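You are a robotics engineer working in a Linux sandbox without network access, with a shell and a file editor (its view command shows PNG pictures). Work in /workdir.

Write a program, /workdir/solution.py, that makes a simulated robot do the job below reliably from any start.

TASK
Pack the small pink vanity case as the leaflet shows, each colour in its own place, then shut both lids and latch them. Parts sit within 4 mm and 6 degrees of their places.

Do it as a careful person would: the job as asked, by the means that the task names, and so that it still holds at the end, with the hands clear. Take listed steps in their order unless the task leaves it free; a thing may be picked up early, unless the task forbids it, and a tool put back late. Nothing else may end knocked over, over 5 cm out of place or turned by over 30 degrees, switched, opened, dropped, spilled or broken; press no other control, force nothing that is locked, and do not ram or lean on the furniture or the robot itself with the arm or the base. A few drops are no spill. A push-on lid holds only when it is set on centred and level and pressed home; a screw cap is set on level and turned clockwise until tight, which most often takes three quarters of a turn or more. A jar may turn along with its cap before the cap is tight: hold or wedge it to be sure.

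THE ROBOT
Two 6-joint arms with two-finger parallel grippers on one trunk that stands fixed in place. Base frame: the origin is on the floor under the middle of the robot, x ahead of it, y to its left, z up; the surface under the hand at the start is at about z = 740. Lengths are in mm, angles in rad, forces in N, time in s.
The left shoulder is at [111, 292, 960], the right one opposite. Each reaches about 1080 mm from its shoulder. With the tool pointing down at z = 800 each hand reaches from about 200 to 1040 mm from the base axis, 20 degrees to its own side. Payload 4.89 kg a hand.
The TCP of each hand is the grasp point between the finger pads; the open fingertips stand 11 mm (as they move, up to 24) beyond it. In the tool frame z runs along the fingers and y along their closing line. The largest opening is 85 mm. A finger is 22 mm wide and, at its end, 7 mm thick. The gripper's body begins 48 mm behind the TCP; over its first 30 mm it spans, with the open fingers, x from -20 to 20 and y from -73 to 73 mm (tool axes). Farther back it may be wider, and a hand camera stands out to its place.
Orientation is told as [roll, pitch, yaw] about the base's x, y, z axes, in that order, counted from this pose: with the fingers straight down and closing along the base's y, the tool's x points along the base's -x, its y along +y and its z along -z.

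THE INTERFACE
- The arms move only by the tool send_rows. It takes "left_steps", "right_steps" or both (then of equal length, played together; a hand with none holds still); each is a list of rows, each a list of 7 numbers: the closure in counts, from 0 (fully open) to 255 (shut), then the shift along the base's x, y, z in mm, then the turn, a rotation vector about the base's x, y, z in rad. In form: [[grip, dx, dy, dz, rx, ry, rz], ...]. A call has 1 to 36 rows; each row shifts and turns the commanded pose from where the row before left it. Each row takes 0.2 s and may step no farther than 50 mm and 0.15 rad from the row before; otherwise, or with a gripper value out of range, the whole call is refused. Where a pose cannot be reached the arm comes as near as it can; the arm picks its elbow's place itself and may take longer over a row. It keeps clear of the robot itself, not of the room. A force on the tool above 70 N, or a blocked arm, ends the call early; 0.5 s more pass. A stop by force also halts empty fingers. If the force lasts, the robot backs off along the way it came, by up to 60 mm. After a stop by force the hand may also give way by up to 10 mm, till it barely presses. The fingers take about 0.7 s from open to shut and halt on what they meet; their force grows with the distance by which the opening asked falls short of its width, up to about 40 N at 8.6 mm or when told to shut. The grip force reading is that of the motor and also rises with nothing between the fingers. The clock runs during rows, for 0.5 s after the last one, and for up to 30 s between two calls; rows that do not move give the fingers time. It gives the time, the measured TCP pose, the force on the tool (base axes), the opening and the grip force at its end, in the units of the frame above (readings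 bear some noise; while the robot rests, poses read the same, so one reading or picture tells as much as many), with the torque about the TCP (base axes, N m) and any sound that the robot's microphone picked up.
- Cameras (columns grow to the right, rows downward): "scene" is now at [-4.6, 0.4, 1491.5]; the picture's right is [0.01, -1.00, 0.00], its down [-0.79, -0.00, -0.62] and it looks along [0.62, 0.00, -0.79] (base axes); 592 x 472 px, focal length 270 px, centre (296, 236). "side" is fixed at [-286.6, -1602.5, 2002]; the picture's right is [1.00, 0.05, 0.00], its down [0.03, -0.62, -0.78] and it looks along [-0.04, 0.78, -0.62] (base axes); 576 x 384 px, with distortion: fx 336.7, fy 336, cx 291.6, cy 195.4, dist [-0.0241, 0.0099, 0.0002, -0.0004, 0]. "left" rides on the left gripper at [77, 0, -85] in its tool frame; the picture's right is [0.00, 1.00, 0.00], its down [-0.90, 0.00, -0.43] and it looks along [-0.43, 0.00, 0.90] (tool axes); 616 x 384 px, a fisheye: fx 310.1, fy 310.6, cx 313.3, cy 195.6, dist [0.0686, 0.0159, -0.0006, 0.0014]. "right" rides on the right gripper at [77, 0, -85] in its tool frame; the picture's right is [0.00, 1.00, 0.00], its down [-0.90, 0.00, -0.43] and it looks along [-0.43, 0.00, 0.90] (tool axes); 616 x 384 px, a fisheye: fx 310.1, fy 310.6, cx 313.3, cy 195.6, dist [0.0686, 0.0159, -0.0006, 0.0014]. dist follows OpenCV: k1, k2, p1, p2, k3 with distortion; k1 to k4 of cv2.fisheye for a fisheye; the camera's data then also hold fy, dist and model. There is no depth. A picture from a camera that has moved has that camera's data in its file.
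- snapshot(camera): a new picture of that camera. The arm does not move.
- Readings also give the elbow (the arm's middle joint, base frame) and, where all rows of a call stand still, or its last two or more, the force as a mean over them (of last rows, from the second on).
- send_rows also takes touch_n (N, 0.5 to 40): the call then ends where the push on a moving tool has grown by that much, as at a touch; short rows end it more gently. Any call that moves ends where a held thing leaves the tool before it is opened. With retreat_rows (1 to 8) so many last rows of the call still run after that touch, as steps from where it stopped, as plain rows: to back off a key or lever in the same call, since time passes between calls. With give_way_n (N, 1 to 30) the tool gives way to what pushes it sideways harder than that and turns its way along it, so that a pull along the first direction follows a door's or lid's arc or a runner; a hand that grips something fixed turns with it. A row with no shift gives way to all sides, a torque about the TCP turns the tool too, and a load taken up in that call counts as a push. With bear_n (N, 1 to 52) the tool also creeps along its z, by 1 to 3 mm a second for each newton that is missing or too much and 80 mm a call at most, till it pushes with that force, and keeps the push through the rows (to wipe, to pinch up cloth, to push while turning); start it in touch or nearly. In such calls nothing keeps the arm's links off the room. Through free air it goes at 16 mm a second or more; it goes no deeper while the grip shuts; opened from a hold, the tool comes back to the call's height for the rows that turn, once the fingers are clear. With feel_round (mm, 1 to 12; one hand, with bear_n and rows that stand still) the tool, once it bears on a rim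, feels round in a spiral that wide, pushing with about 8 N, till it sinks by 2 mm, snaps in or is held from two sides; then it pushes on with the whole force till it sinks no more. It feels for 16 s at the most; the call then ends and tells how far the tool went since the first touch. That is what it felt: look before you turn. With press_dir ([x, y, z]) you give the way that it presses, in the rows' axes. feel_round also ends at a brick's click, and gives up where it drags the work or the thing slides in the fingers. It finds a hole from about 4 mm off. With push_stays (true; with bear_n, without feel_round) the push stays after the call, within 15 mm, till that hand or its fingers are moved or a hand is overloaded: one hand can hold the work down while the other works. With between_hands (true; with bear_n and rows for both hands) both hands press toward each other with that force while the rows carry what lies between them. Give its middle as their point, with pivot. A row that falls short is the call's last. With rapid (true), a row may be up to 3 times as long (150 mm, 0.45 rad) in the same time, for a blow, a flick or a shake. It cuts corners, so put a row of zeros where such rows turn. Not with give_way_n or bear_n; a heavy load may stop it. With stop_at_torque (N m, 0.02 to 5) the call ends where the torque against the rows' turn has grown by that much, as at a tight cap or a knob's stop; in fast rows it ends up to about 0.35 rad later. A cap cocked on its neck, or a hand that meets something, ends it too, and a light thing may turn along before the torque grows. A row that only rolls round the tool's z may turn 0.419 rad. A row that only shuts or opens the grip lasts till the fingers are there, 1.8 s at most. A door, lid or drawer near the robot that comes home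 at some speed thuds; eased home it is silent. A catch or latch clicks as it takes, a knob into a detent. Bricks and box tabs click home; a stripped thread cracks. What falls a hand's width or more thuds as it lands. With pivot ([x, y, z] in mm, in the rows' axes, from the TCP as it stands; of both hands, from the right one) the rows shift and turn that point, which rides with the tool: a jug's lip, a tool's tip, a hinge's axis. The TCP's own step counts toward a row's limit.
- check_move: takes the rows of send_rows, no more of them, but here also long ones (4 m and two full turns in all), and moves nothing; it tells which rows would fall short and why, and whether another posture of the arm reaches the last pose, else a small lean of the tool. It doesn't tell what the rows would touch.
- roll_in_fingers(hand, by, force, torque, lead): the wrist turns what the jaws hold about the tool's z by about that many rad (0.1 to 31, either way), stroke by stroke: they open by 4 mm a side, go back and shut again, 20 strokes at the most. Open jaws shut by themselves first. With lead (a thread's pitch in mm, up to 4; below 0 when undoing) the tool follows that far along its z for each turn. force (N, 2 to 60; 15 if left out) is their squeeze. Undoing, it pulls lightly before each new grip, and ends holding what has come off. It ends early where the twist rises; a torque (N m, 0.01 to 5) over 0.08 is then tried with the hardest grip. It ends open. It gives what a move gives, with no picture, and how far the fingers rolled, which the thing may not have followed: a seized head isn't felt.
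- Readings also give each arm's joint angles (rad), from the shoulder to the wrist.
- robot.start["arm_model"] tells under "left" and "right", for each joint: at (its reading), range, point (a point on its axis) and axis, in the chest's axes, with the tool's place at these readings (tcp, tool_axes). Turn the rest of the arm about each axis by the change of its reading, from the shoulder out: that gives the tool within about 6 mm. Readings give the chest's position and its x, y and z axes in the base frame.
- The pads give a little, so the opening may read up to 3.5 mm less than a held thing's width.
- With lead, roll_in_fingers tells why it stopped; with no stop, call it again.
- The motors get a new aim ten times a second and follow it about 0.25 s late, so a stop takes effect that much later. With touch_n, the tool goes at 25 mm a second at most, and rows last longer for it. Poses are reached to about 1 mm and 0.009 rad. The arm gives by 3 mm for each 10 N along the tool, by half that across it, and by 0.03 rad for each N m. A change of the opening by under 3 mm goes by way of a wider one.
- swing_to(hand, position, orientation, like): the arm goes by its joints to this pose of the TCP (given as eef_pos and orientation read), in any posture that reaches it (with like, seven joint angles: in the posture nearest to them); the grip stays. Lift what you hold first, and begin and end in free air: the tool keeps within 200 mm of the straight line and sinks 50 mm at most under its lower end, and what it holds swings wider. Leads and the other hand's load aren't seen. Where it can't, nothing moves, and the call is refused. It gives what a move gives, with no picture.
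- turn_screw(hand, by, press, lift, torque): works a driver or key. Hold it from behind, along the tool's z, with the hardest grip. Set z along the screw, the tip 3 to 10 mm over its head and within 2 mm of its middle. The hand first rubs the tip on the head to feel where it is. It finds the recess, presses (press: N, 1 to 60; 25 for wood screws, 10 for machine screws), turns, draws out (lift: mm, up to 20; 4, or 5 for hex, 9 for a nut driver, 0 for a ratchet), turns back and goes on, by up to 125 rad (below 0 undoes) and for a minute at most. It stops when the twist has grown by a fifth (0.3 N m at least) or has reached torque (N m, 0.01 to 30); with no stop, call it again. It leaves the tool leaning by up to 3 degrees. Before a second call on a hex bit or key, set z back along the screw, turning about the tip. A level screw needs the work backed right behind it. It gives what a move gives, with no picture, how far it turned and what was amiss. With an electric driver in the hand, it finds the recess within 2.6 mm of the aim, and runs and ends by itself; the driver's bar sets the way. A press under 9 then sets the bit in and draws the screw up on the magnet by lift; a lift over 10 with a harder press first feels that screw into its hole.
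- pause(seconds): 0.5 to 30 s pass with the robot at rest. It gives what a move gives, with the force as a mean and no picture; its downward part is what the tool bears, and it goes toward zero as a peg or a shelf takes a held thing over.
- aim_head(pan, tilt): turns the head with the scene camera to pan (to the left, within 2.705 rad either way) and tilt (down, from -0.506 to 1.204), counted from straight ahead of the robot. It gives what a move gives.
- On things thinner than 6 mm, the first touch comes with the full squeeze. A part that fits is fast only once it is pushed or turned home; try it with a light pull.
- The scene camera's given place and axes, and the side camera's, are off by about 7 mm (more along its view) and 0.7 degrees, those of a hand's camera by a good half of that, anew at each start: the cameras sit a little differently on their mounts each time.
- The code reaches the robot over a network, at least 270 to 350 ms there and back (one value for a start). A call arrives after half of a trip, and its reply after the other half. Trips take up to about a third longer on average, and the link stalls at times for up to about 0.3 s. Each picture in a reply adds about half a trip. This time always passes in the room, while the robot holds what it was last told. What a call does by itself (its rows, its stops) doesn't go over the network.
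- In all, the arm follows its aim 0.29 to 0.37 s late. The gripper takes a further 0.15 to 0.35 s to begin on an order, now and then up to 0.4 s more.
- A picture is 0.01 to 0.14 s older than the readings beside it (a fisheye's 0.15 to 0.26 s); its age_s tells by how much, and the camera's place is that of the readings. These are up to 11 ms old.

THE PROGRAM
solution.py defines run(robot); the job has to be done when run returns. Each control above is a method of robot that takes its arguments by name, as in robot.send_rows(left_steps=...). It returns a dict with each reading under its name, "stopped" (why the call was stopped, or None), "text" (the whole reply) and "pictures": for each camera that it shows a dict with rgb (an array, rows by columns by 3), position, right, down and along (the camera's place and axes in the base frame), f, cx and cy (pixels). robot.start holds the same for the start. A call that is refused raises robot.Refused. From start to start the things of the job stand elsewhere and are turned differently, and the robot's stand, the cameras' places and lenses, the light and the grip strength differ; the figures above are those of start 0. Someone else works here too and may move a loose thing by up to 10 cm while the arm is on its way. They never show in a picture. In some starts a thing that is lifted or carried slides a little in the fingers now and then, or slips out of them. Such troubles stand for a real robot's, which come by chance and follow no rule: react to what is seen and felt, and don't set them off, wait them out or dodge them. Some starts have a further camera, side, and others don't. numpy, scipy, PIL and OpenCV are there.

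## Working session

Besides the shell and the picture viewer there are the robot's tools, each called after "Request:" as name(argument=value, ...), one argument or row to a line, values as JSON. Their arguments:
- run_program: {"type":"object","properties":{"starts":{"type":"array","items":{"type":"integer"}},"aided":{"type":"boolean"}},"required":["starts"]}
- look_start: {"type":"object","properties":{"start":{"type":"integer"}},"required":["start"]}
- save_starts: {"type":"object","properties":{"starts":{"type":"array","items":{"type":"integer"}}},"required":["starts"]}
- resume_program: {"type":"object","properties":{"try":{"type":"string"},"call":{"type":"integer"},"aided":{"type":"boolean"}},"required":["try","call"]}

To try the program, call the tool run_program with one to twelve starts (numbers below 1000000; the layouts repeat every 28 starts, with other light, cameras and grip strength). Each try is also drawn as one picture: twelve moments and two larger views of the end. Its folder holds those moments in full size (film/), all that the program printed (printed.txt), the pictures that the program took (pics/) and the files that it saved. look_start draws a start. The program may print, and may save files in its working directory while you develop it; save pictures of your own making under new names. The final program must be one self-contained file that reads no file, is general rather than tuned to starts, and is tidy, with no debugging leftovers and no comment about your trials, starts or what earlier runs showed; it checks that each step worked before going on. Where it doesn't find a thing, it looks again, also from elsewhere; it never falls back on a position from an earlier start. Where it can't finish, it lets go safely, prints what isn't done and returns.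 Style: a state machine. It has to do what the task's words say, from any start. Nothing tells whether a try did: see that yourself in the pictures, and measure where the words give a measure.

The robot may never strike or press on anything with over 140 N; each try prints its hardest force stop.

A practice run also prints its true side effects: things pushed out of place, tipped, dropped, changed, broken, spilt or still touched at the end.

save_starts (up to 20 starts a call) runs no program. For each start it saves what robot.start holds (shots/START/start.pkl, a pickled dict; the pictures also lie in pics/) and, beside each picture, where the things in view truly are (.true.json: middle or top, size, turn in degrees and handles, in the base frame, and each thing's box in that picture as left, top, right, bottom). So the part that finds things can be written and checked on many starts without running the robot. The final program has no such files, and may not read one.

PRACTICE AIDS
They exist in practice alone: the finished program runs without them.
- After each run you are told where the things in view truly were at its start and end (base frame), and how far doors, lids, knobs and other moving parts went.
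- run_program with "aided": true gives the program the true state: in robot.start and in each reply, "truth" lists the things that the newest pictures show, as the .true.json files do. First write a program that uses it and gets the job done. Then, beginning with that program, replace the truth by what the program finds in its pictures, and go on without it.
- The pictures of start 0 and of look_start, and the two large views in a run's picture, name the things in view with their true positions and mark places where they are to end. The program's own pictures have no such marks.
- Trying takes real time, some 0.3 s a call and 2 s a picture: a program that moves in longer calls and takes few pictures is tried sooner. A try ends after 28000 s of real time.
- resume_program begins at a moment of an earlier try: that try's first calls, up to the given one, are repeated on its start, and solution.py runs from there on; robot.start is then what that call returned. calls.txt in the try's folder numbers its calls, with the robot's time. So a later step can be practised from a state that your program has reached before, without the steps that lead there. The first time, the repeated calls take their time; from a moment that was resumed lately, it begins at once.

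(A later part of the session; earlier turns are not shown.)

```bash
cd /workdir; cat src/c_things.py
```

```text
# hue and its half width in degrees, then the ranges of saturation and of brightness (the table's is 1)
COLOURS = {
    "red": (-2, 9, 0.48, 1.0, 0.35, 2.0), "pink": (-21, 17, 0.22, 0.52, 0.5, 2.0),
    "purple": (-76, 24, 0.2, 1.0, 0.2, 2.0), "orange": (22, 8, 0.52, 1.0, 0.58, 2.0),
    "teal": (170, 17, 0.2, 1.0, 0.28, 2.0), "yellow": (47, 9, 0.38, 1.0, 0.45, 2.0),
    "blue": (227, 16, 0.18, 1.0, 0.28, 2.0), "cream": (35, 12, 0.13, 0.43, 0.58, 2.0),
    "brown": (21, 13, 0.3, 1.0, 0.22, 0.75), "gold": (39, 6, 0.52, 1.0, 0.35, 2.0),
    "lemon": (49, 12, 0.33, 1.0, 0.42, 2.0), "green": (143, 12, 0.24, 1.0, 0.22, 2.0),
    "lilac": (-84, 16, 0.14, 0.58, 0.38, 2.0), "rose": (-16, 20, 0.08, 0.5, 0.42, 2.0),
    "white": (0, 360, -1.0, 0.2, 0.7, 3.0), "grey": (0, 360, -1.0, 0.23, 0.42, 3.0),
    "dark": (0, 360, -1.0, 0.3, -1.0, 0.66),
}


def ramp(value, middle, width):
    return np.clip(0.5 + (value - middle) / width, 0, 1)


def largest(v):
    return np.maximum(np.maximum(v[..., 0], v[..., 1]), v[..., 2])


def foam_gain(views, case):
    """The gain for each colour that makes the foam grey and the table about 1."""
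    spots = case.out(grid((-55, -25, 25, 55), span(-50, 50, 5), [FOAM]))
    foam = np.nanmedian(np.concatenate([view.sample(view.rgb, spots) for view in views]), 0)
    return np.array([0.415, 0.402, 0.42]) / foam


class ColourView(View):
    """A hand camera's picture in the case's frame, with the colours evened out. lenient: for shade and sheen."""

    def __init__(self, picture, mount, case, gain, fingers, lenient):
        super().__init__(picture)
        self.lenient = lenient
        self.correct(mount, case)
        self.even = cv2.GaussianBlur((self.rgb * gain).astype(np.float32), (0, 0), 0.6)
        self.hsv = cv2.cvtColor(np.minimum(self.even, float(252 * gain.min())), cv2.COLOR_RGB2HSV)
        self.open = np.ones_like(self.grey)
        for solid in fingers:
            cv2.fillConvexPoly(self.open, cv2.convexHull(self.project(solid.surface(12)).round().astype(np.int32)), 0)
        self.open = cv2.erode(self.open, np.ones((5, 5)))
        self.glare = ramp(np.sort(self.rgb, 2), 243, 20) @ np.float32([0, 2, 1])
        self.maps = {}

    def like(self, colour):
        """How much each pixel looks like that colour."""
        if colour not in self.maps:
            hue, width, s0, s1, v0, v1 = COLOURS[colour]
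            if self.lenient:
                width, s0, s1, v0, v1 = width + 3, 0.6 * s0, s1 + 0.1, 0.45 * v0, 1.7 * v1
            h, s, v = cv2.split(self.hsv)
            self.maps[colour] = (ramp(-abs(wrap(h - hue, 360)), -width - 6 * self.glare, 8)
                                 * ramp(s, s0 * 0.64 ** self.glare, 0.1) * ramp(-s, -s1, 0.1)
                                 * ramp(v, v0, 0.14) * ramp(-v, -v1, 0.14))
        return self.maps[colour]

    def standing_out(self, colour):
        """Where that colour shows. White, like the table's own, shows only as the bright side of an edge."""
        if colour != "white":
            return self.like(colour)
        grey = self.even.mean(2)
        return ramp(grey / (cv2.GaussianBlur(grey, (0, 0), 4) + 0.01), 1, 0.04) * self.like("grey")

    def sees(self, points, blockers):
        """Which points are in the picture, and hidden neither by the fingers nor by these solids."""
        seen = self.sample(self.open, points) > 0.5
        for solid in blockers:
            seen &= ~solid.hides(points, self.camera.origin)
        return seen


class Block:
    """A box-shaped solid."""

    def __init__(self, xs, ys, zs, frame=Frame()):
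        self.low, self.high = np.sort([xs, ys, zs], axis=1).T.astype(float)
        self.frame = frame

    def moved(self, frame):
        return Block(*zip(self.low, self.high), frame @ self.frame)

    def corners(self):
        return self.frame.out(grid(*zip(self.low, self.high)))

    def surface(self, step):
        points = grid(*(span(low, high, step) for low, high in zip(self.low, self.high)))
        return self.frame.out(points[((points == self.low) | (points == self.high)).any(1)])

    def distance(self, points):
        q = self.frame.into(points)
        gap = np.maximum(self.low - q, q - self.high)
        return np.sqrt(np.maximum(gap, 0) ** 2 @ np.ones(3)) + np.minimum(largest(gap), 0)

    def hides(self, points, eye):
        q = self.frame.into(points)
        way = self.frame.into(eye) - q + 1e-9
        a, b = (self.low - q) / way, (self.high - q) / way
        return np.maximum(largest(np.minimum(a, b)), 0.01) < np.minimum(-largest(-np.maximum(a, b)), 1)


class Rod:
    """A round solid along its frame's z."""

    def __init__(self, zs, radii, frame=Frame()):
        self.zs, self.radii, self.frame = zs, radii, frame

    def moved(self, frame):
        return Rod(self.zs, self.radii, frame @ self.frame)

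    def corners(self):
        return self.frame.out(np.concatenate([circle(24) * r + z * Z for z, r in zip(self.zs, self.radii)]))

    def surface(self, step):
        ring = circle(round(2 * math.pi * max(self.radii) / step)) * max(self.radii)
        return self.frame.out(np.concatenate([ring + z * Z for z in span(self.zs[0], self.zs[-1], step)]))

    def distance(self, points):
        q = self.frame.into(points)
        side = np.hypot(q[..., 0], q[..., 1]) - max(self.radii)
        end = np.maximum(self.zs[0] - q[..., 2], q[..., 2] - self.zs[-1])
        return np.hypot(np.maximum(side, 0), np.maximum(end, 0)) + np.minimum(np.maximum(side, end), 0)


class Thing:
    """A part to pack. pieces: what pictures show of it, with the colours. The fingers close along its y."""

    def __init__(self, name, kind, width, place, pieces, telling=0, body=None):
        self.name, self.kind, self.width, self.place, self.pieces = name, kind, width, place, pieces
        self.body = body or [piece for piece, _ in pieces]
        self.hulls = [piece.corners() for piece, _ in pieces]
        self.half = np.concatenate([solid.corners() for solid in self.body]).max(0)
        self.telling, self.slack = pieces[telling], 4.5 if kind == "box" else 8
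        self.step = name.split()[-1]
        self.frame, self.score, self.packed = None, 0.0, False

    def surface(self):
        return np.concatenate([solid.surface(max(self.half) / 6) for solid in self.body])

    def solids(self, frame=None):
        return [solid.moved(frame or self.frame) for solid in self.body]

    def width_in(self, held):
        """How thick the thing is where the pads meet it. held: its frame in the tool's."""
        if abs(held.axes[1, 2]) > 0.7:
            return 2 * self.half[2]
        return 2 * self.half[1] if self.kind == "tube" and held.into(18 * Z)[2] < -4 else self.width

    def same_place(self, frame, other, within=6.0):
        """Whether these frames are, for this thing, much the same."""
        moved = np.concatenate(self.hulls) @ (other.axes - frame.axes).T
        turned = self.half[2] * abs(other.axes - frame.axes)[:, 2].max() if self.kind == "tube" else abs(moved).max()
        return (abs(frame.into(other.origin)) < within + 0.04 * self.half).all() and turned < 1.5 * within

    def outline(self, view, frame, spacing=3.0):
        """The pieces' visible outlines: points in the thing's frame, outward normals in the picture, pieces."""
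        eye = frame.into(view.camera.origin)[2]
        found, nearer = [], []
        for i in sorted(range(len(self.hulls)), key=lambda i: abs(self.hulls[i][:, 2].mean() - eye)):
            uv = view.project(frame.out(self.hulls[i]))
            order = cv2.convexHull(uv.astype(np.float32), returnPoints=False)[:, 0]
            order = np.r_[order, order[0]]
            sides = np.diff(uv[order], axis=0)
            lengths = np.r_[0, np.cumsum(np.linalg.norm(sides, axis=1))]
            count = int(np.clip(lengths[-1] / spacing, 4, 270 / spacing))
            along = (np.arange(count) + 0.5) * lengths[-1] / count
            points = np.stack([np.interp(along, lengths, c) for c in self.hulls[i][order].T], 1)
            normals = unit(sides[:, ::-1] * (1, -1))
            at, keep = view.project(frame.out(points)), np.ones(count, bool)
            for corners, outward in nearer:
                keep &= ((at[:, None] - corners) * outward).sum(-1).max(1) > 1
            nearer.append((uv[order[:-1]], normals))
            found.append((points[keep], normals[np.searchsorted(lengths, along) - 1][keep], np.full(keep.sum(), i)))
        return [np.concatenate(column) for column in zip(*found)]

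    def evidence(self, view, uv, normals, pieces, gap):
        """How much the picture shows an edge at uv, with the piece's colour inside it."""
        normals = normals.reshape(len(uv), *[1] * (uv.ndim - 2), 2)
        inside, outside = (pixels(view.even, uv + side * gap * normals) for side in (-1, 1))
        contrast = np.sqrt((inside - outside) ** 2 @ np.ones(3)) / ((inside + outside) @ np.ones(3) / 3 + 0.4)
        likeness = np.zeros(contrast.shape)
        for i in set(pieces):
            likeness[pieces == i] = pixels(view.like(self.pieces[i][1]), (uv - max(gap, 2) * normals)[pieces == i])
        return np.nan_to_num(contrast), np.nan_to_num(likeness)

    def match(self, views, frame, blockers, shifts=np.zeros((1, 3)), gap=1.5):
        """How well the pictures show the thing at each shift from frame, and how many pictures' worth they show."""
        total, worth = np.zeros(len(shifts)), 0.0
        for view in views:
            if not np.isfinite(view.sample(view.grey, frame.origin)):
                continue
            points, normals, pieces = self.outline(view, frame, 2 * gap)
            points = frame.out(points)
            seen = view.sees(points, blockers)
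            if seen.mean() > 0.3:
                uv = view.project(points[seen, None] + shifts)
                contrast, likeness = self.evidence(view, uv, normals[seen], pieces[seen], gap)
                total += (np.clip(contrast / 0.1 - 0.15, 0, 1) * likeness).sum(0) / len(seen)
                worth += seen.mean()
        return total / (worth + 0.25), worth

    def refine(self, views, frame, blockers, doubt, basis=np.eye(3), reaches=(5, 3, 2)):
        """Lays the outline onto the pictures' edges. doubt: how far frame may shift and turn, in basis's axes."""
        def placed(x):
            return frame.nudged(np.r_[basis @ x[:3], basis @ x[3:]])

        def misses(x):
            now = placed(x)
            return np.concatenate([((view.project(now.out(points)) - uv) * normals).sum(1)
                                   for view, points, uv, normals in edges])

        x = np.zeros(6)
        for reach in reaches:
            edges, now, offsets = [], placed(x), span(-reach, reach, 0.5)
            for view in views:
                points, normals, pieces = self.outline(view, now)
                uv = view.project(now.out(points))
                contrast, likeness = self.evidence(view, uv[:, None] + normals[:, None] * offsets[:, None],
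                                                   normals, pieces, 0.8)
                rough, strength = peaks(contrast * (0.1 + likeness) * (1 - 0.4 * (offsets / reach) ** 2), offsets)
                found = peaks(np.where(abs(offsets - rough[:, None]) < 1.6, contrast, 0), offsets)[0]
                good = (strength > 0.015) & view.sees(now.out(points), blockers)
                edges.append((view, points[good], (uv + normals * found[:, None])[good], normals[good]))
            x = solve(misses, x, np.zeros(6), np.array(doubt, float) / 3, 0.2 * reach, 1)[0]
        return placed(x)


def divider(name, slot):
    pieces = [(Block((-89, 89), (-1.5, 1.5), (-30, 30)), "rose")]
    return Thing(name + " divider", "divider", 3, Frame.level(slot, 0, FLOOR + 30, QUARTER), pieces)


def lipstick(colour, hole):
    pieces = [(Rod((-36, -11), (10.6, 10.6)), colour), (Rod((-11, -6), (10.6, 10.6)), "gold"),
              (Rod((-6, 36), (10.6, 10.6)), colour)]
    return Thing(colour + " lip colour", "tube", 21.5, Frame.level(*hole[:2], FLOOR + 36), pieces, 2)


def lacquer(colour, hole):
    pieces = [(Rod((-36, -1, 4), (14, 14, 9)), colour), (Rod((4, 36), (8.5, 7.6)), "grey")]
    return Thing(colour + " nail lacquer", "tube", 16, Frame.level(*hole[:2], FLOOR + 36), pieces)


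def tint(colour, hole):
    pieces = [(Rod((-36.5, 10.5, 14.5), (17.6, 17.6, 12.5)), colour), (Rod((14.5, 36.5), (12, 12)), "gold")]
    return Thing(colour + " skin tint", "tube", 24, Frame.level(*hole[:2], FLOOR + 36.5), pieces,
                 int(colour == "cream"))


def tray():
    xs, ys = (-87.5, 87.5), (-117, 117)
    pieces = [(Block((-84, 84), (-113.6, 113.6), (0.9, 1)), "dark"), (Block((-22, 22), (-3, 3), (19.9, 20)), "grey")]
    body = ([Block(xs, ys, (-20, -17)), Block((-22, 22), (-3, 3), (-17, 20)), Block((-1.5, 1.5), ys, (-17, -7))]
            + [Block((84.5 * s, 87.5 * s), ys, (-17, 1)) for s in (1, -1)]
            + [Block(xs, (114 * s, 117 * s), (-17, 1)) for s in (1, -1)])
    return Thing("tray", "tray", 6, Frame.level(0, 0, LEDGE + 20, QUARTER), pieces, 0, body)


def box(colour, length, back, left):
    xs = (-length / 2, length / 2)
    pieces = [(Block(xs, (-26, 26), (-10, 9.9)), "grey" if colour == "white" else colour),
              (Block(xs, (-26, 26), (9.9, 10)), colour)]
    return Thing(colour + " box", "box", 52, Frame.level(57.7 * back, 42.6 * left, LEDGE + 12.3), pieces, 1)


def packing_list():
    """The parts in the leaflet's order, each with the place that the leaflet shows for its colour."""
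    return [divider("back", SLOTS[0]), divider("front", SLOTS[1]),
            *map(lipstick, ("red", "pink", "purple", "orange"), HOLES[:4]),
            *map(lacquer, ("teal", "yellow", "blue"), HOLES[4:7]), *map(tint, ("cream", "brown"), HOLES[7:]), tray(),
            box("green", 90, 1, 1), box("lemon", 70, 1, -1), box("lilac", 90, -1, 1), box("white", 90, -1, -1)]


CELL = 4.0
OPEN, RAISED = math.radians(135), math.radians(72)
BODY = Block((-125, 125), (-95, 95), (MAT, RIM))
SHELL = ([Block((119.5 * s, 125 * s), (-95, 95), (MAT, RIM)) for s in (1, -1)]
         + [Block((-125, 125), (89.5 * s, 95 * s), (MAT, RIM)) for s in (1, -1)]
         + [Block((111 * s, 120 * s), (-90, 90), (LEDGE - 5, LEDGE)) for s in (1, -1)])
PADDING = Block((-120, 120), (-90, 90), (MAT, FOAM))
LATCHES = {"back latch": 75, "front latch": -75}


def lid_frame(side, angle):
    """The hinge of the left (1) or right (-1) lid."""
    return Frame((0, 97 * side, RIM), turn(-side * angle * X))


def lid_solids(side, angle):
    """That lid; the right one with its open latches."""
    hinge = lid_frame(side, angle)
    latches = [Block((x - 22, x + 22), (-228, -168), (812, 872), hinge @ lid_frame(side, OPEN).inverse())
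               for x in LATCHES.values() if side < 0]
    return [Block((-125, 125), (0, -97 * side), (0, 35), hinge)] + latches


def leaflet_solids(foot):
    sheet = Block((0, 6), (-215, 215), (0, 300), foot @ Frame(axes=turn(LEAFLET_LEAN * Y)))
    return [sheet, Block((60, 200), (-215, 215), (0, 110), foot), Block((120, 200), (-215, 215), (0, 220), foot)]


def footprint(half, yaw):
    """A filter, in cells of the map, that answers to a patch with this rectangular outline."""
    cells = CELL * np.arange(-(max(half) // CELL) - 6, max(half) // CELL + 7)
    gap = Block((-half[0], half[0]), (-half[1], half[1]), (-99, 99), Frame.level(0, 0, 0, yaw)).distance(
        grid(cells, cells, [0])).reshape(len(cells), -1)
    return -gap * np.exp(-(gap / 6) ** 2)


def likely_spots(thing, views, area, blockers, heights, half):
    """Where the pictures agree on a patch of the thing's colour and this size: x, y and yaw, the likeliest first."""
    xs, ys = (np.arange(*limits, CELL) for limits in area)
    points = grid(xs, ys, heights)
    total, count = np.zeros(len(points)), np.zeros(len(points))
    for view in views:
        seen = view.sees(points, blockers)
        total += seen * np.nan_to_num(view.sample(view.standing_out(thing.telling[1]), points))
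        count += seen
    agreed = ((total / (count + 0.5)) ** 2).reshape(len(xs), len(ys), -1).max(2)
    yaws = np.arange(45) * math.pi / 45
    if thing.kind == "tube":
        answers = np.array([cv2.GaussianBlur(agreed, (0, 0), 7 / CELL)])
    else:
        answers = np.array([cv2.filter2D(agreed, -1, footprint(half, yaw)) for yaw in yaws])
    best = answers.max(0)
    tops = np.argwhere((best == cv2.dilate(best, np.ones((7, 7)))) & (best > 0.02))
    return [(xs[i], ys[j], yaws[answers[:, i, j].argmax()]) for i, j in sorted(tops, key=lambda top: -best[tuple(top)])]


def settle(thing, views, frames, blockers, reach):
    """The best fit of a resting thing that starts near one of these frames, with its score."""
    shifts = grid(span(-reach, reach, 4.5), span(-reach, reach, 4.5), [0])
    near = sorted((view for view in views if view.sees(frames[0].origin, blockers)),
                  key=lambda view: np.linalg.norm(view.camera.origin - frames[0].origin))[:3]
    starts = []
    for frame in frames:
        scores = thing.match(near, frame, blockers, shifts, 3.0)[0]
        starts.append((scores.max(), Frame(frame.origin + shifts[scores.argmax()], frame.axes)))
    fits = []
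    for _, frame in starts[:1] + sorted(starts[1:], key=lambda start: -start[0])[:2]:
        standing = thing.kind == "tube" and frame.axes[2, 2] > 0.9
        doubt = (10, 10, 3) + ((0.005, 0.005, 1e-4) if standing else (0.06, 0.06, 0.3))
        frame = thing.refine(views, frame, blockers, doubt, reaches=(6, 4, 3, 2))
        fits.append((thing.match(views, frame, blockers)[0][0], frame))
    return max(fits, key=lambda fit: fit[0])


def patches(thing):
    """For each way in which the thing may rest: the heights and half size of the patch that tells it."""
    if thing.kind == "divider":
        return [([45], (89, 7)), ([5], (89, 30))]
    middle = thing.telling[0].corners()[:, 2].mean() + thing.half[2]
    return [([thing.half[0], middle] if thing.kind == "tube" else [middle], thing.half[:2])]


def resting_frames(thing, x, y, yaw, floor):
    """The frames in which the thing may rest with its telling patch here, the upright one first."""
    frames = [Frame.level(x, y, floor + thing.half[2], yaw)]
    if thing.kind == "tube":
        middle = Frame(-thing.telling[0].corners().mean(0))
        frames += [lying(x, y, floor + thing.half[0], way) @ middle for way in np.arange(20) * math.pi / 10]
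    if thing.kind == "divider":
        frames += [Frame.level(x, y, floor + 2 + 28 * math.cos(lean), yaw) @ Frame(axes=turn(lean * X))
                   for lean in (QUARTER, *np.outer((1, -1), (0.3, 0.6, 0.9, 1.2)).flat)]
    return frames


def locate(thing, views, area, blockers, taken, floor=(TABLE + MAT) / 2):
    """Searches the area for the thing, away from the solids that are taken. Gives the best score and frame."""
    def spots():
        for heights, half in patches(thing):
            yield from [spot for spot in likely_spots(thing, views, area, blockers, floor + np.array(heights), half)
                        if all(solid.distance(np.r_[spot[:2], solid.frame.origin[2]]) > 2 for solid in taken)][:6]

    best = 0.0, None
    for spot in spots():
        reach = 9 if thing.kind in ("tray", "box") else 18
        score, frame = settle(thing, views, resting_frames(thing, *spot, floor), blockers, reach)
        if thing.kind == "tube" and frame.axes[2, 2] < 0.5:
            reverse = settle(thing, views, [frame @ Frame(axes=turn(math.pi * Y))], blockers, 0)
            dev("ends", thing.name, score, reverse[0])
            score, frame = max((score, frame), reverse, key=lambda fit: fit[0])
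        if score > best[0] and not any(solid.distance(frame.origin) < 5 for solid in taken):
            best = score, frame
        if best[0] > (0.7 if thing.kind == "box" else 0.55):
            break
    return best


def lying(x, y, z, yaw):
    """The frame of a tube on its side, with its top toward yaw."""
    return Frame((x, y, z), turn(yaw * Z) @ turn(QUARTER * Y))
```

```bash
cd /workdir; cat src/d_plan.py src/e_hand.py
```

```text
DOWN = np.diag([-1.0, 1.0, -1.0])
ROOMY, TIGHT = 12.0, 1.5
SPARE_SPOTS = np.r_[grid(span(-130, 150, 35), span(270, 410, 35), [MAT]),
                    grid(span(-100, 250, 35), span(490, 560, 35), [TABLE]), grid([250], span(350, 455, 35), [TABLE])]
ON_TABLE = Block((-150, 380), (-560, 560), (TABLE, RIM))
IN_CASE, UPRIGHT, ON_ITS_SIDE = range(3)
Grasp = collections.namedtuple("Grasp", "cost tool width opening away")


def tool_at(position, pitch=0.0, yaw=0.0):
    return Frame(position, turn(yaw * Z) @ turn(pitch * Y) @ DOWN)


def fingertip(opening):
    """How far the fingertips stand beyond the TCP."""
    return np.interp(opening, (18, 32, 45, 58.5, 72.6, 85), (24.1, 23.5, 21.8, 19.3, 15.5, 10.9))


def finger_solids(opening):
    """The two fingers from their tips to their links, in the tool's frame."""
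    tip, w = fingertip(opening), opening / 2
    parts = [(11, w, w + 7, tip - 7, tip), (11, w, w + 13, tip - 43, tip - 8), (17, w, w + 30, tip - 58, tip - 43),
             (17, 30, 63 + 0.28 * w, -90, 0.24 * w - 45)]
    return [Block((-x, x), (s * y0, s * y1), (z0, z1)) for x, y0, y1, z0, z1 in parts for s in (1, -1)]


@functools.cache
def gripper(opening):
    """Points on the gripper's surface in the tool's frame."""
    solids = finger_solids(opening) + [Block((-20, 20), (-40, 40), (-80, -48)), Rod((-200, -75), (38, 38)),
                                       Block((-55, -30), (-17, 17), (-120, -83)),
                                       Block((58, 104), (-24, 24), (-120, -78))]
    return np.concatenate([solid.surface(6 if i < 4 else 12) for i, solid in enumerate(solids)])


class Room:
    """The solids that a hand has to keep clear of, above a level floor."""

    def __init__(self, solids, floor):
        self.solids, self.floor = solids, floor
        corners = [solid.corners() for solid in solids]
        self.low, self.high = (np.array([end(c, 0) for c in corners]) for end in (np.min, np.max))

    def clearance(self, points, enough=ROOMY):
        least = enough
        near = ((points.max(0) > self.low - enough) & (points.min(0) < self.high + enough)).all(1)
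        for i in np.flatnonzero(near):
            close = points[largest(np.maximum(self.low[i] - points, points - self.high[i])) < least]
            if len(close):
                least = min(least, self.solids[i].distance(close).min())
        return least if points[:, 2].min() > self.floor + TIGHT else -1.0

    def untouched_by(self, points):
        return Room([solid for solid in self.solids if solid.distance(points).min() > TIGHT], self.floor)


def room_round(thing, solids):
    return Room(solids, thing.frame.out(thing.surface)[:, 2].min() - 0.5)


def swept(points, shifts):
    return (points + np.array(shifts)[:, None]).reshape(-1, 3)


def holds(thing):
    """The ways to hold the thing, the best first, each as its cost and the thing's frame in the tool's."""
    def hold(cost, tilt, point, beyond=0.0, width=thing.width):
        axes = turn(tilt * Y) @ DOWN
        return cost, Frame(np.array(point) + axes[:, 2] * (beyond - fingertip(width)), axes).inverse()

    tilts = np.radians([0, 12, -12, 24, -24, 36, -36])
    if thing.kind == "divider":
        by_edges = [(40 - x / 10, Frame((x, 0, fingertip(60) - 1), turn(QUARTER * X))) for x in (70, 55, 40)]
        return [hold(0, 0, (-14, 0, 8))] + by_edges
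    if thing.kind == "tray":
        return [hold(12 * abs(tilt), tilt, (0, 0, -3 + 11 * abs(math.sin(tilt)))) for tilt in tilts]
    if thing.kind == "box":
        found = [hold(14 * abs(tilt) + abs(x) / 6, tilt, (x, 0, 0.5 + 6 * abs(math.sin(tilt))))
                 for tilt in tilts[:5] for x in (0, 20, -20)]
        return sorted(found, key=lambda hold: hold[0]) + [hold(25, 0, (0, 0, 3.5))]
    found, cap = [], np.ptp(thing.body[-1].zs)
    for tilt in np.r_[tilts, np.radians([-45, -58, 58, 75, -75, 90, -90, 108, -108, 125, -125])]:
        sin, cos = abs(math.sin(tilt)), math.cos(tilt)
        beyond = np.clip((thing.half[0] - 2.5 - 11 * abs(cos)) / (sin + 1e-6), 0, 10)
        depth = min(20 + 11 * sin, cap - 1.5) - (beyond * cos + 11 * sin if cos > 0 else (11 - 13 * cos) / sin)
        found.append(hold(10 * abs(tilt), tilt, (0, 0, thing.half[2] - depth), beyond))
        if sin > 0.8:
            found.append(hold(35 - 10 * sin, tilt, (0, 0, -20), beyond, 2 * thing.half[1]))
    return sorted(found, key=lambda hold: hold[0])


def between_pads(held, seen):
    """The hold as seen, but for what the pads don't allow: it only slides along them and turns about their normal."""
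    return Frame(seen.origin * (1, 0, 1), turn(rotation_between(held, seen)[1] * Y) @ held.axes)


def fit_hold(thing, views, tool, held, blockers, trust):
    """How the thing sits in the fingers, in which it may have slid or turned. trust: the head start of held."""
    def agreement(frame, shifts, gap):
        return np.mean([np.sqrt(thing.match([view], frame, blockers, shifts, gap)[0]) for view in views], 0) ** 2

    def fit(angle, shifts, play):
        pad = (fingertip(thing.width) - 8) * Z
        frame = tool @ Frame(pad, turn(angle * Y)) @ held.shifted(-pad)
        scores = agreement(frame, shifts, 2.0)
        frame = frame.shifted(shifts[scores.argmax()])
        if play is None:
            return scores.max()
        frame = thing.refine(views, frame, blockers, (4, 1, 4, 1e-3, play, 1e-3), tool.axes, (4, 3, 2))
        return agreement(frame, np.zeros((1, 3)), 1.5)[0], between_pads(held, tool.inverse() @ frame)

    views = [view for view in views if thing.match([view], tool @ held, blockers)[1]]
    if not views:
        return held
    slides = grid(span(-9, 9, 3), [0], span(-9, 21, 3)) @ tool.axes.T
    angles = sorted(span(-0.7, 0.7, 0.07), key=lambda angle: -fit(angle, slides, None))
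    score, kept = fit(0, np.zeros((1, 3)), 1e-3)
    if kept.is_near(held, 4, 1):
        kept = kept.shifted((held.origin - kept.origin) / 2)
    slid = fit(0, slides if thing.kind == "tube" else swept(slides, np.outer((-21, 0, 21), tool.axes[:, 0])), 1e-3)
    turned = max((fit(angle, slides, 0.03) for angle in angles[:2]), key=lambda option: option[0])
    dev("fits", np.array([score, slid[0], turned[0]]), rotation_between(held, turned[1])[1] * 1000)
    return max((score + trust, kept), (slid[0] + 0.7 * trust, slid[1]), turned, key=lambda option: option[0])[1]


def tool_frames(thing, frame, held):
    """The tool's frames that hold the thing at frame, or at a frame where it looks the same."""
    if thing.kind == "divider":
        tools = (frame @ Frame(axes=turn(math.pi * axis)) @ held.inverse() for axis in (0 * X, X, Y, Z))
        return [tool for tool in tools if tool.axes[2, 2] < -0.48]
    count = 24 if thing.kind == "tube" else 2
    if thing.kind == "tube" and frame.axes[2, 2] < 0.7:
        rolled = (frame @ held.inverse()).axes[:, 1]
        across = np.cross(Z, frame.axes[:, 2])
        frame, count = frame @ Frame.level(0, 0, 0, math.atan2(np.cross(rolled, across) @ frame.axes[:, 2],
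                                                               rolled @ across)), 2
    tools = (frame @ Frame.level(0, 0, 0, 2 * math.pi * i / count) @ held.inverse() for i in range(count))
    return [tool for tool in tools if tool.axes[2, 2] < -0.48 and abs(tool.axes[2, 1]) < 0.3]


def hover(tool):
    """The two frames from which the tool goes down to a grasp: above the things, then back along the fingers."""
    back = tool.shifted(-55 * tool.axes[:, 2])
    return back.shifted(Z * max(0, 850 - back.out(gripper(40))[:, 2].min())), back


def way_in(hand, tool, opening, room):
    """The clearance with which the hand comes down to this frame; below 0 where it can't."""
    above, back = hover(tool)
    if not (hand.reaches(tool) and hand.reaches(above)):
        return -1.0
    way = [part * (back.origin - tool.origin) for part in (0, 0.3, 0.6, 1)]
    way += [above.origin - tool.origin + height * Z for height in (0, 30, 70)]
    return min(room.clearance(swept(tool.out(gripper(opening)), way)), hand.elbow_room(tool, room))


def plan_grasp(hand, thing, frame, held, room):
    """The best way to take the thing so from that frame, with the first shift away after it."""
    options, width = [], thing.width_in(held)
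    for tool in tool_frames(thing, frame, held):
        for extra, cost in ((20, 0), (10, 3), (6, 12)):
            clear = way_in(hand, tool, width + extra, room)
            if clear > TIGHT:
                options.append((cost + 2 * (ROOMY - clear) + hand.awkwardness(tool), tool, width + extra))
            if clear > ROOMY - 1.5 or clear < -7:
                break
    load = frame.out(thing.surface)
    for cost, tool, opening in sorted(options, key=lambda option: option[0])[:6]:
        parts = (tool.out(gripper(width)), room), (load, room.untouched_by(load))
        shifts = [-55 * tool.axes[:, 2]] + [14 * Z + far * way for far in (35, 80) for way in circle(8)]
        shifts = [15 * Z] + [shift for shift in shifts if hand.reaches(tool.shifted(shift))]
        clears = []
        for shift in shifts[:1 if len(parts[1][1].solids) < len(room.solids) else None]:
            way = [3 * Z + part * shift for part in (0.3, 0.6, 1)] + [shift + rise * Z for rise in span(15, 150, 15)]
            clears.append(min(among.clearance(swept(points, way), 7) for points, among in parts))
            if clears[-1] == 7:
                break
        if max(clears) > TIGHT:
            return Grasp(cost + 7 - max(clears), tool, width, opening, shifts[np.argmax(clears)])
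    return None


def plan_release(hand, thing, held, goals, room):
    """The best way to set the thing down at one of these frames: its cost and the tool's frame."""
    options, points = [], gripper(thing.width_in(held) + thing.slack)
    for tool in (tool for goal in goals for tool in tool_frames(thing, goal, held)):
        if hand.reaches(tool) and hand.reaches(tool.shifted(100 * Z)):
            way = swept(tool.out(points), [height * Z for height in (0, 20, 45, 80)])
            clear = min(room.clearance(way), hand.elbow_room(tool, room))
            if clear > 0.3:
                options.append((12 / (1 + clear / 2) + abs(tool.axes[0, 1]) + hand.awkwardness(tool), tool))
    return min(options, key=lambda option: option[0], default=None)


def spare_places(hand, thing, room, upright):
    """Frames on free parts of the table at which the thing may be set down, and from which it is taken easily."""
    free = np.array([room.clearance(spot[None] + 12 * Z, 110) for spot in SPARE_SPOTS])
    order = np.argsort(-free + 0.05 * np.linalg.norm(SPARE_SPOTS[:, :2] - (0, 340), axis=1))
    usual = [held for _, held in (holds(thing)[:1] if upright else holds(thing)[5:9])]
    frames = []
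    for x, y, z in SPARE_SPOTS[order[free[order] > max(thing.half[:2]) + 20]][:40]:
        if upright:
            yaws = [0] if thing.kind == "tube" else np.arange(4) * math.pi / 4
            spots = [Frame.level(x, y, z + thing.half[2], yaw) for yaw in yaws]
        else:
            spots = [lying(x, y, z + thing.half[0], yaw) for yaw in np.arange(8) * math.pi / 4]
        frames += [spot for spot in spots if room.clearance(spot.out(thing.surface) + 3 * Z) == ROOMY and any(
            way_in(hand, tool, thing.width + 20, room) > 8 for held in usual for tool in tool_frames(thing, spot, held))]
        if len(frames) > (3 if upright and thing.kind == "tube" else 16):
            break
    return frames


def goals_for(hand, thing, room, stage):
    if stage == IN_CASE:
        return [thing.place]
    if thing.kind == "tube" or (thing.kind == "box" and stage == UPRIGHT):
        return spare_places(hand, thing, room, stage == UPRIGHT)
    return []


def plan_set_down(hand, thing, held, room, stage, goals):
    if stage == IN_CASE and held.axes[2, 2] > -0.75:
        return None
    return plan_release(hand, thing, held, goals, room)


def plan_pick(hand, thing, solids, first_stage=IN_CASE):
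    """The grasp that best brings the thing nearer to its place: into the case, or first to a spare place."""
    here, there = room_round(thing, solids), Room(solids, TABLE)
    ways, best = holds(thing), None
    grasp_for = functools.cache(lambda i: plan_grasp(hand, thing, thing.frame, ways[i][1], here))
    goals = functools.cache(lambda stage: goals_for(hand, thing, there, stage))
    for stage, detour in list(enumerate((0, 14, 50)))[first_stage:]:
        for i, (cost, held) in enumerate(ways):
            if best and detour + cost + 2 >= best.cost:
                break
            grasp = grasp_for(i)
            held = ways[0][1] if thing.kind == "divider" else held
            release = grasp and plan_set_down(hand, thing, held, there, stage, goals(stage))
            if release and not (best and detour + cost + grasp.cost + release[0] >= best.cost):
                best = grasp._replace(cost=detour + cost + grasp.cost + release[0])
                dev_plan = (stage, cost, grasp.cost, release[0], grasp.opening, grasp.away)
    dev("plan", thing.name, *(dev_plan if best else ["NONE"]))
    return best


def pushers(hand, thing, way, solids):
    """The tool's frames that have its shut fingertips just behind the thing, ready to push it that way."""
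    origin, room = thing.frame.origin, room_round(thing, solids + thing.solids())
    load = thing.frame.out(thing.surface) - origin
    rear = (load[abs(load @ np.cross(Z, way)) < 14] @ way).min()
    found = []
    for pitch, yaw in grid((0, 0.35, -0.35, 0.7, -0.7), np.arange(8) * math.pi / 4):
        tool = tool_at(origin, pitch, yaw + math.atan2(way[1], way[0]))
        tool = tool.shifted(-fingertip(0) * tool.axes[:, 2])
        tool = tool.shifted(Z * (max(room.floor, MAT) + 5 - tool.out(gripper(0))[:, 2].min()))
        points = tool.out(gripper(0)) - origin
        tool = tool.shifted((rear - 8 - (points[points[:, 2] < load[:, 2].max() + 5] @ way).max()) * way)
        if way_in(hand, tool, 0, room) > 4:
            found.append(tool)
    return found


def plan_shove(hand, thing, solids):
    """A push that brings a low thing to where it can be taken: the tool's first and last frame."""
    room, load = room_round(thing, solids), thing.frame.out(thing.surface)
    ways = circle(16) @ turn(math.atan2(thing.frame.axes[1, 1], thing.frame.axes[0, 1]) * Z).T
    ways = np.r_[ways[::4], ways[2::4], ways[1::2]]
    pushers_for = functools.cache(lambda i: pushers(hand, thing, ways[i], solids))
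    for far in (50, 85, 130, 180):
        for i, way in enumerate(ways):
            there, slide = thing.frame.shifted(far * way), np.outer(span(10, far + 8, 15), way)
            if ON_TABLE.distance(there.origin) > 0 or room.clearance(swept(load + 3 * Z, slide[:-1])) < 4:
                continue
            pushes = ((first, first.shifted(slide[-1])) for first in pushers_for(i))
            push = next(((first, last) for first, last in pushes if way_in(hand, last, 0, room) > 4
                         and room.clearance(swept(first.out(gripper(0)), slide)) > 4), None)
            if push and any(plan_grasp(hand, thing, there, held, room) for _, held in holds(thing)[:14:2]):
                dev("shove", thing.name, far, way, push[0].axes[:, 2])
                return push
    return None
CAMERA_TILT = math.atan2(0.4318, 0.902)
CAMERA = Frame((77, 0, -85), turn(-CAMERA_TILT * Y) @ turn(QUARTER * Z))


def camera_at(x, y, z, slant, yaw):
    """The tool's frame that puts its camera there, looking toward yaw at this slant from straight down."""
    tool = tool_at((x, y, z), CAMERA_TILT - slant, yaw)
    return tool.shifted(-tool.axes @ CAMERA.origin)


class Hand:
    """One arm with its gripper and camera. The frames that it takes and gives are in the case's frame."""

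    def __init__(self, robot, side):
        self.robot, self.side, self.outward = robot, side, 1 if side == "left" else -1
        self.case, self.mount, self.gain = Frame(), np.zeros(6), None
        self.reply, self.closure, self.load = robot.start, 0, np.zeros((0, 3))
        self.aim, self.barred = self.tool, []

    @property
    def tool(self):
        angles = Rotation.from_euler("xyz", self.reply[self.side + "_orientation"])
        return self.case.inverse() @ Frame(self.reply[self.side + "_eef_pos"], angles.as_matrix() @ DOWN)

    @property
    def opening(self):
        return self.reply[self.side + "_opening"]

    @property
    def force(self):
        return self.reply[self.side + "_ft_force"] @ self.case.axes

    def set_case(self, case):
        self.aim, self.case = case.inverse() @ self.case @ self.aim, case

    def wrist(self, tool):
        """The arm's heading, and the wrist's three joints from the hand back, in the base frame."""
        tool = self.case @ tool
        middle = tool.out(-242 * Z)
        x, y = middle[:2] - (60, 420 * self.outward)
        heading = math.atan2(y, x) + self.outward * math.asin(134 / max(math.hypot(x, y), 135))
        left = np.array([-math.sin(heading), math.cos(heading), 0])
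        behind = middle - 100 * unit(np.cross(tool.axes[:, 2], left))
        return heading, np.array([middle, behind, behind + 134 * self.outward * left])

    def twist(self, tool):
        """How far the last joint is from the middle of its range."""
        return wrap(Frame(axes=(self.case @ tool).axes @ DOWN).yaw - self.wrist(tool)[0])

    def stretch(self, tool):
        return np.linalg.norm(self.wrist(tool)[1][2] - (60, 420 * self.outward, 960))

    def reaches(self, tool):
        return (165 < self.stretch(tool) < 805 and abs(self.twist(tool)) < 2.85
                and not any(tool.is_near(other, 30, 0.2) for other in self.barred))

    def elbow_room(self, tool, room):
        return room.clearance(self.case.into(self.wrist(tool)[1]), 70 + ROOMY) - 70

    def awkwardness(self, tool):
        return 0.5 * abs(self.twist(tool)) + max(0, 230 - self.stretch(tool)) / 5

    def track(self, path, step, ease=((), ()), begin=None):
        """Frames in the base frame along the path from the present aim, about a step apart."""
        def pose(tool):
            roll, pitch, _ = Rotation.from_matrix((self.case @ tool).axes @ DOWN).as_euler("xyz")
            return [*self.case.out(tool.origin), roll, pitch, self.wrist(tool)[0] + self.twist(tool)]

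        poses = np.array([pose(tool) for tool in (begin or self.aim, *path)])
        legs = np.linalg.norm(np.diff(poses, axis=0).reshape(-1, 2, 3), axis=2) / (step, min(step / 100, 0.125))
        marks = np.cumsum([0, *legs.max(1) + 1e-6])
        parts = [*ease[0], *[1] * max(0, math.ceil(marks[-1] - sum(ease[0] + ease[1]))), *ease[1]]
        along = np.cumsum([0, *parts]) / sum(parts) * marks[-1]
        return [Frame(p[:3], Rotation.from_euler("xyz", p[3:]).as_matrix() @ DOWN)
                for p in np.stack([np.interp(along, marks, column) for column in poses.T], 1)]

    def steps(self, frames):
        """The rows that lead from each of these frames to the next. The robot counts shifts in tenths of a mm."""
        return [[self.closure, *(b.origin.round(1) - a.origin.round(1)).tolist(), *rotation_between(a, b).tolist()]
                for a, b in zip(frames, frames[1:])]

    def send(self, rows, **options):
        """Plays the rows. Tells whether they were cut short."""
        for first in range(0, len(rows), 36):
            self.reply = self.robot.send_rows(**{self.side + "_steps": rows[first:first + 36]}, **options)
            if self.reply["stopped"] or "out of reach" in self.reply["text"]:
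                dev("REACH" if not self.reply["stopped"] else None, self.tool.origin, self.stretch(self.tool))
                break
        else:
            if self.tool.is_near(self.aim, 15, 0.1):
                return False
            dev("MISS", self.tool.origin - self.aim.origin)
        self.aim = self.tool
        return True

    def move(self, *path, step=45.0, touch=None):
        """Goes along the path by so many mm a row, till a touch of so many N. Tells whether it was stopped."""
        rows = self.steps(self.track(path, step, ((0.5,), (0.6, 0.3, 0.1)) if step > 5 else ((), ())))
        self.aim = path[-1]
        return self.send(rows, **({"touch_n": touch} if touch else {}))

    def can_go(self, *path):
        """Whether the arm can follow this path. If not, the path's end is barred."""
        rows = {self.side + "_steps": self.steps(self.track(path, 25))}
        if "fall short" not in self.robot.check_move(**rows)["text"]:
            return True
        dev("BARRED", path[-1].origin, self.stretch(path[-1]))
        self.barred.append(path[-1])
        return False

    def lifted(self, tool, height):
        """That frame, raised till neither the gripper nor its load is below this height."""
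        return tool.shifted(Z * max(0, height - tool.out(np.r_[gripper(40), self.load])[:, 2].min()))

    def travel(self, goal, room):
        """Goes to the goal over whatever lies between, as low as is safe. Tells whether it failed to get there."""
        points = np.r_[gripper(85)[::3], self.load]

        def clearance(tool):
            return min(room.clearance(tool.out(points), 25), self.elbow_room(tool, room) + 25 - ROOMY,
                       self.stretch(tool) - 150)

        for heights in ((0, 920, 960, 1000, 1040, 1080, 1120), (1060, 1120)):
            start = self.lifted(self.aim, room.floor + 8)
            needed = min(clearance(start), clearance(goal), 22) - 3
            for height in heights:
                path = [tool.shifted(Z * max(0, height - tool.origin[2])) for tool in (start, goal)] + [goal]
                if all(clearance(self.case.inverse() @ tool) >= needed for tool in self.track(path, 20, begin=start)):
                    break
            if not self.move(*path):
                return False
            if len(self.load):
                break
        return True

    def trim(self, goal, point):
        """Corrects the aim till this point of the tool's frame stands where goal has it."""
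        for _ in range(2):
            miss = goal.out(point) - self.tool.out(point)
            if np.linalg.norm(miss[:2]) < 0.6 or self.move(self.aim.shifted(0.7 * miss), step=0.6):
                break

    def ease_off(self):
        """Steps aside from whatever pushes the tool sideways."""
        for _ in range(3):
            push = self.force * (1, 1, 0)
            if np.linalg.norm(push) < 2.5 or self.move(self.aim.shifted(0.15 * push + 0.3 * unit(push)), step=0.6):
                break
            dev("eased", push)

    def holds(self, width):
        """Whether the fingers squeeze something of that width."""
        if self.reply[self.side + "_finger_force"] < 10:
            self.grip()
        return max(1.0, width - 4.5) < self.opening < width + 3

    def grip(self, opening=0.0, wait=True):
        self.closure = int(np.clip(round(3 * (85 - opening)), 0, 255))
        return wait and self.send([[self.closure] + [0.0] * 6])

    def picture(self):
        return self.robot.snapshot(camera=self.side)["pictures"][self.side]

    def fingers(self):
        return [solid.moved(self.tool) for solid in finger_solids(self.opening)]

    def look(self, lenient=True):
        return ColourView(self.picture(), self.mount, self.case, self.gain, self.fingers(), lenient)
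```

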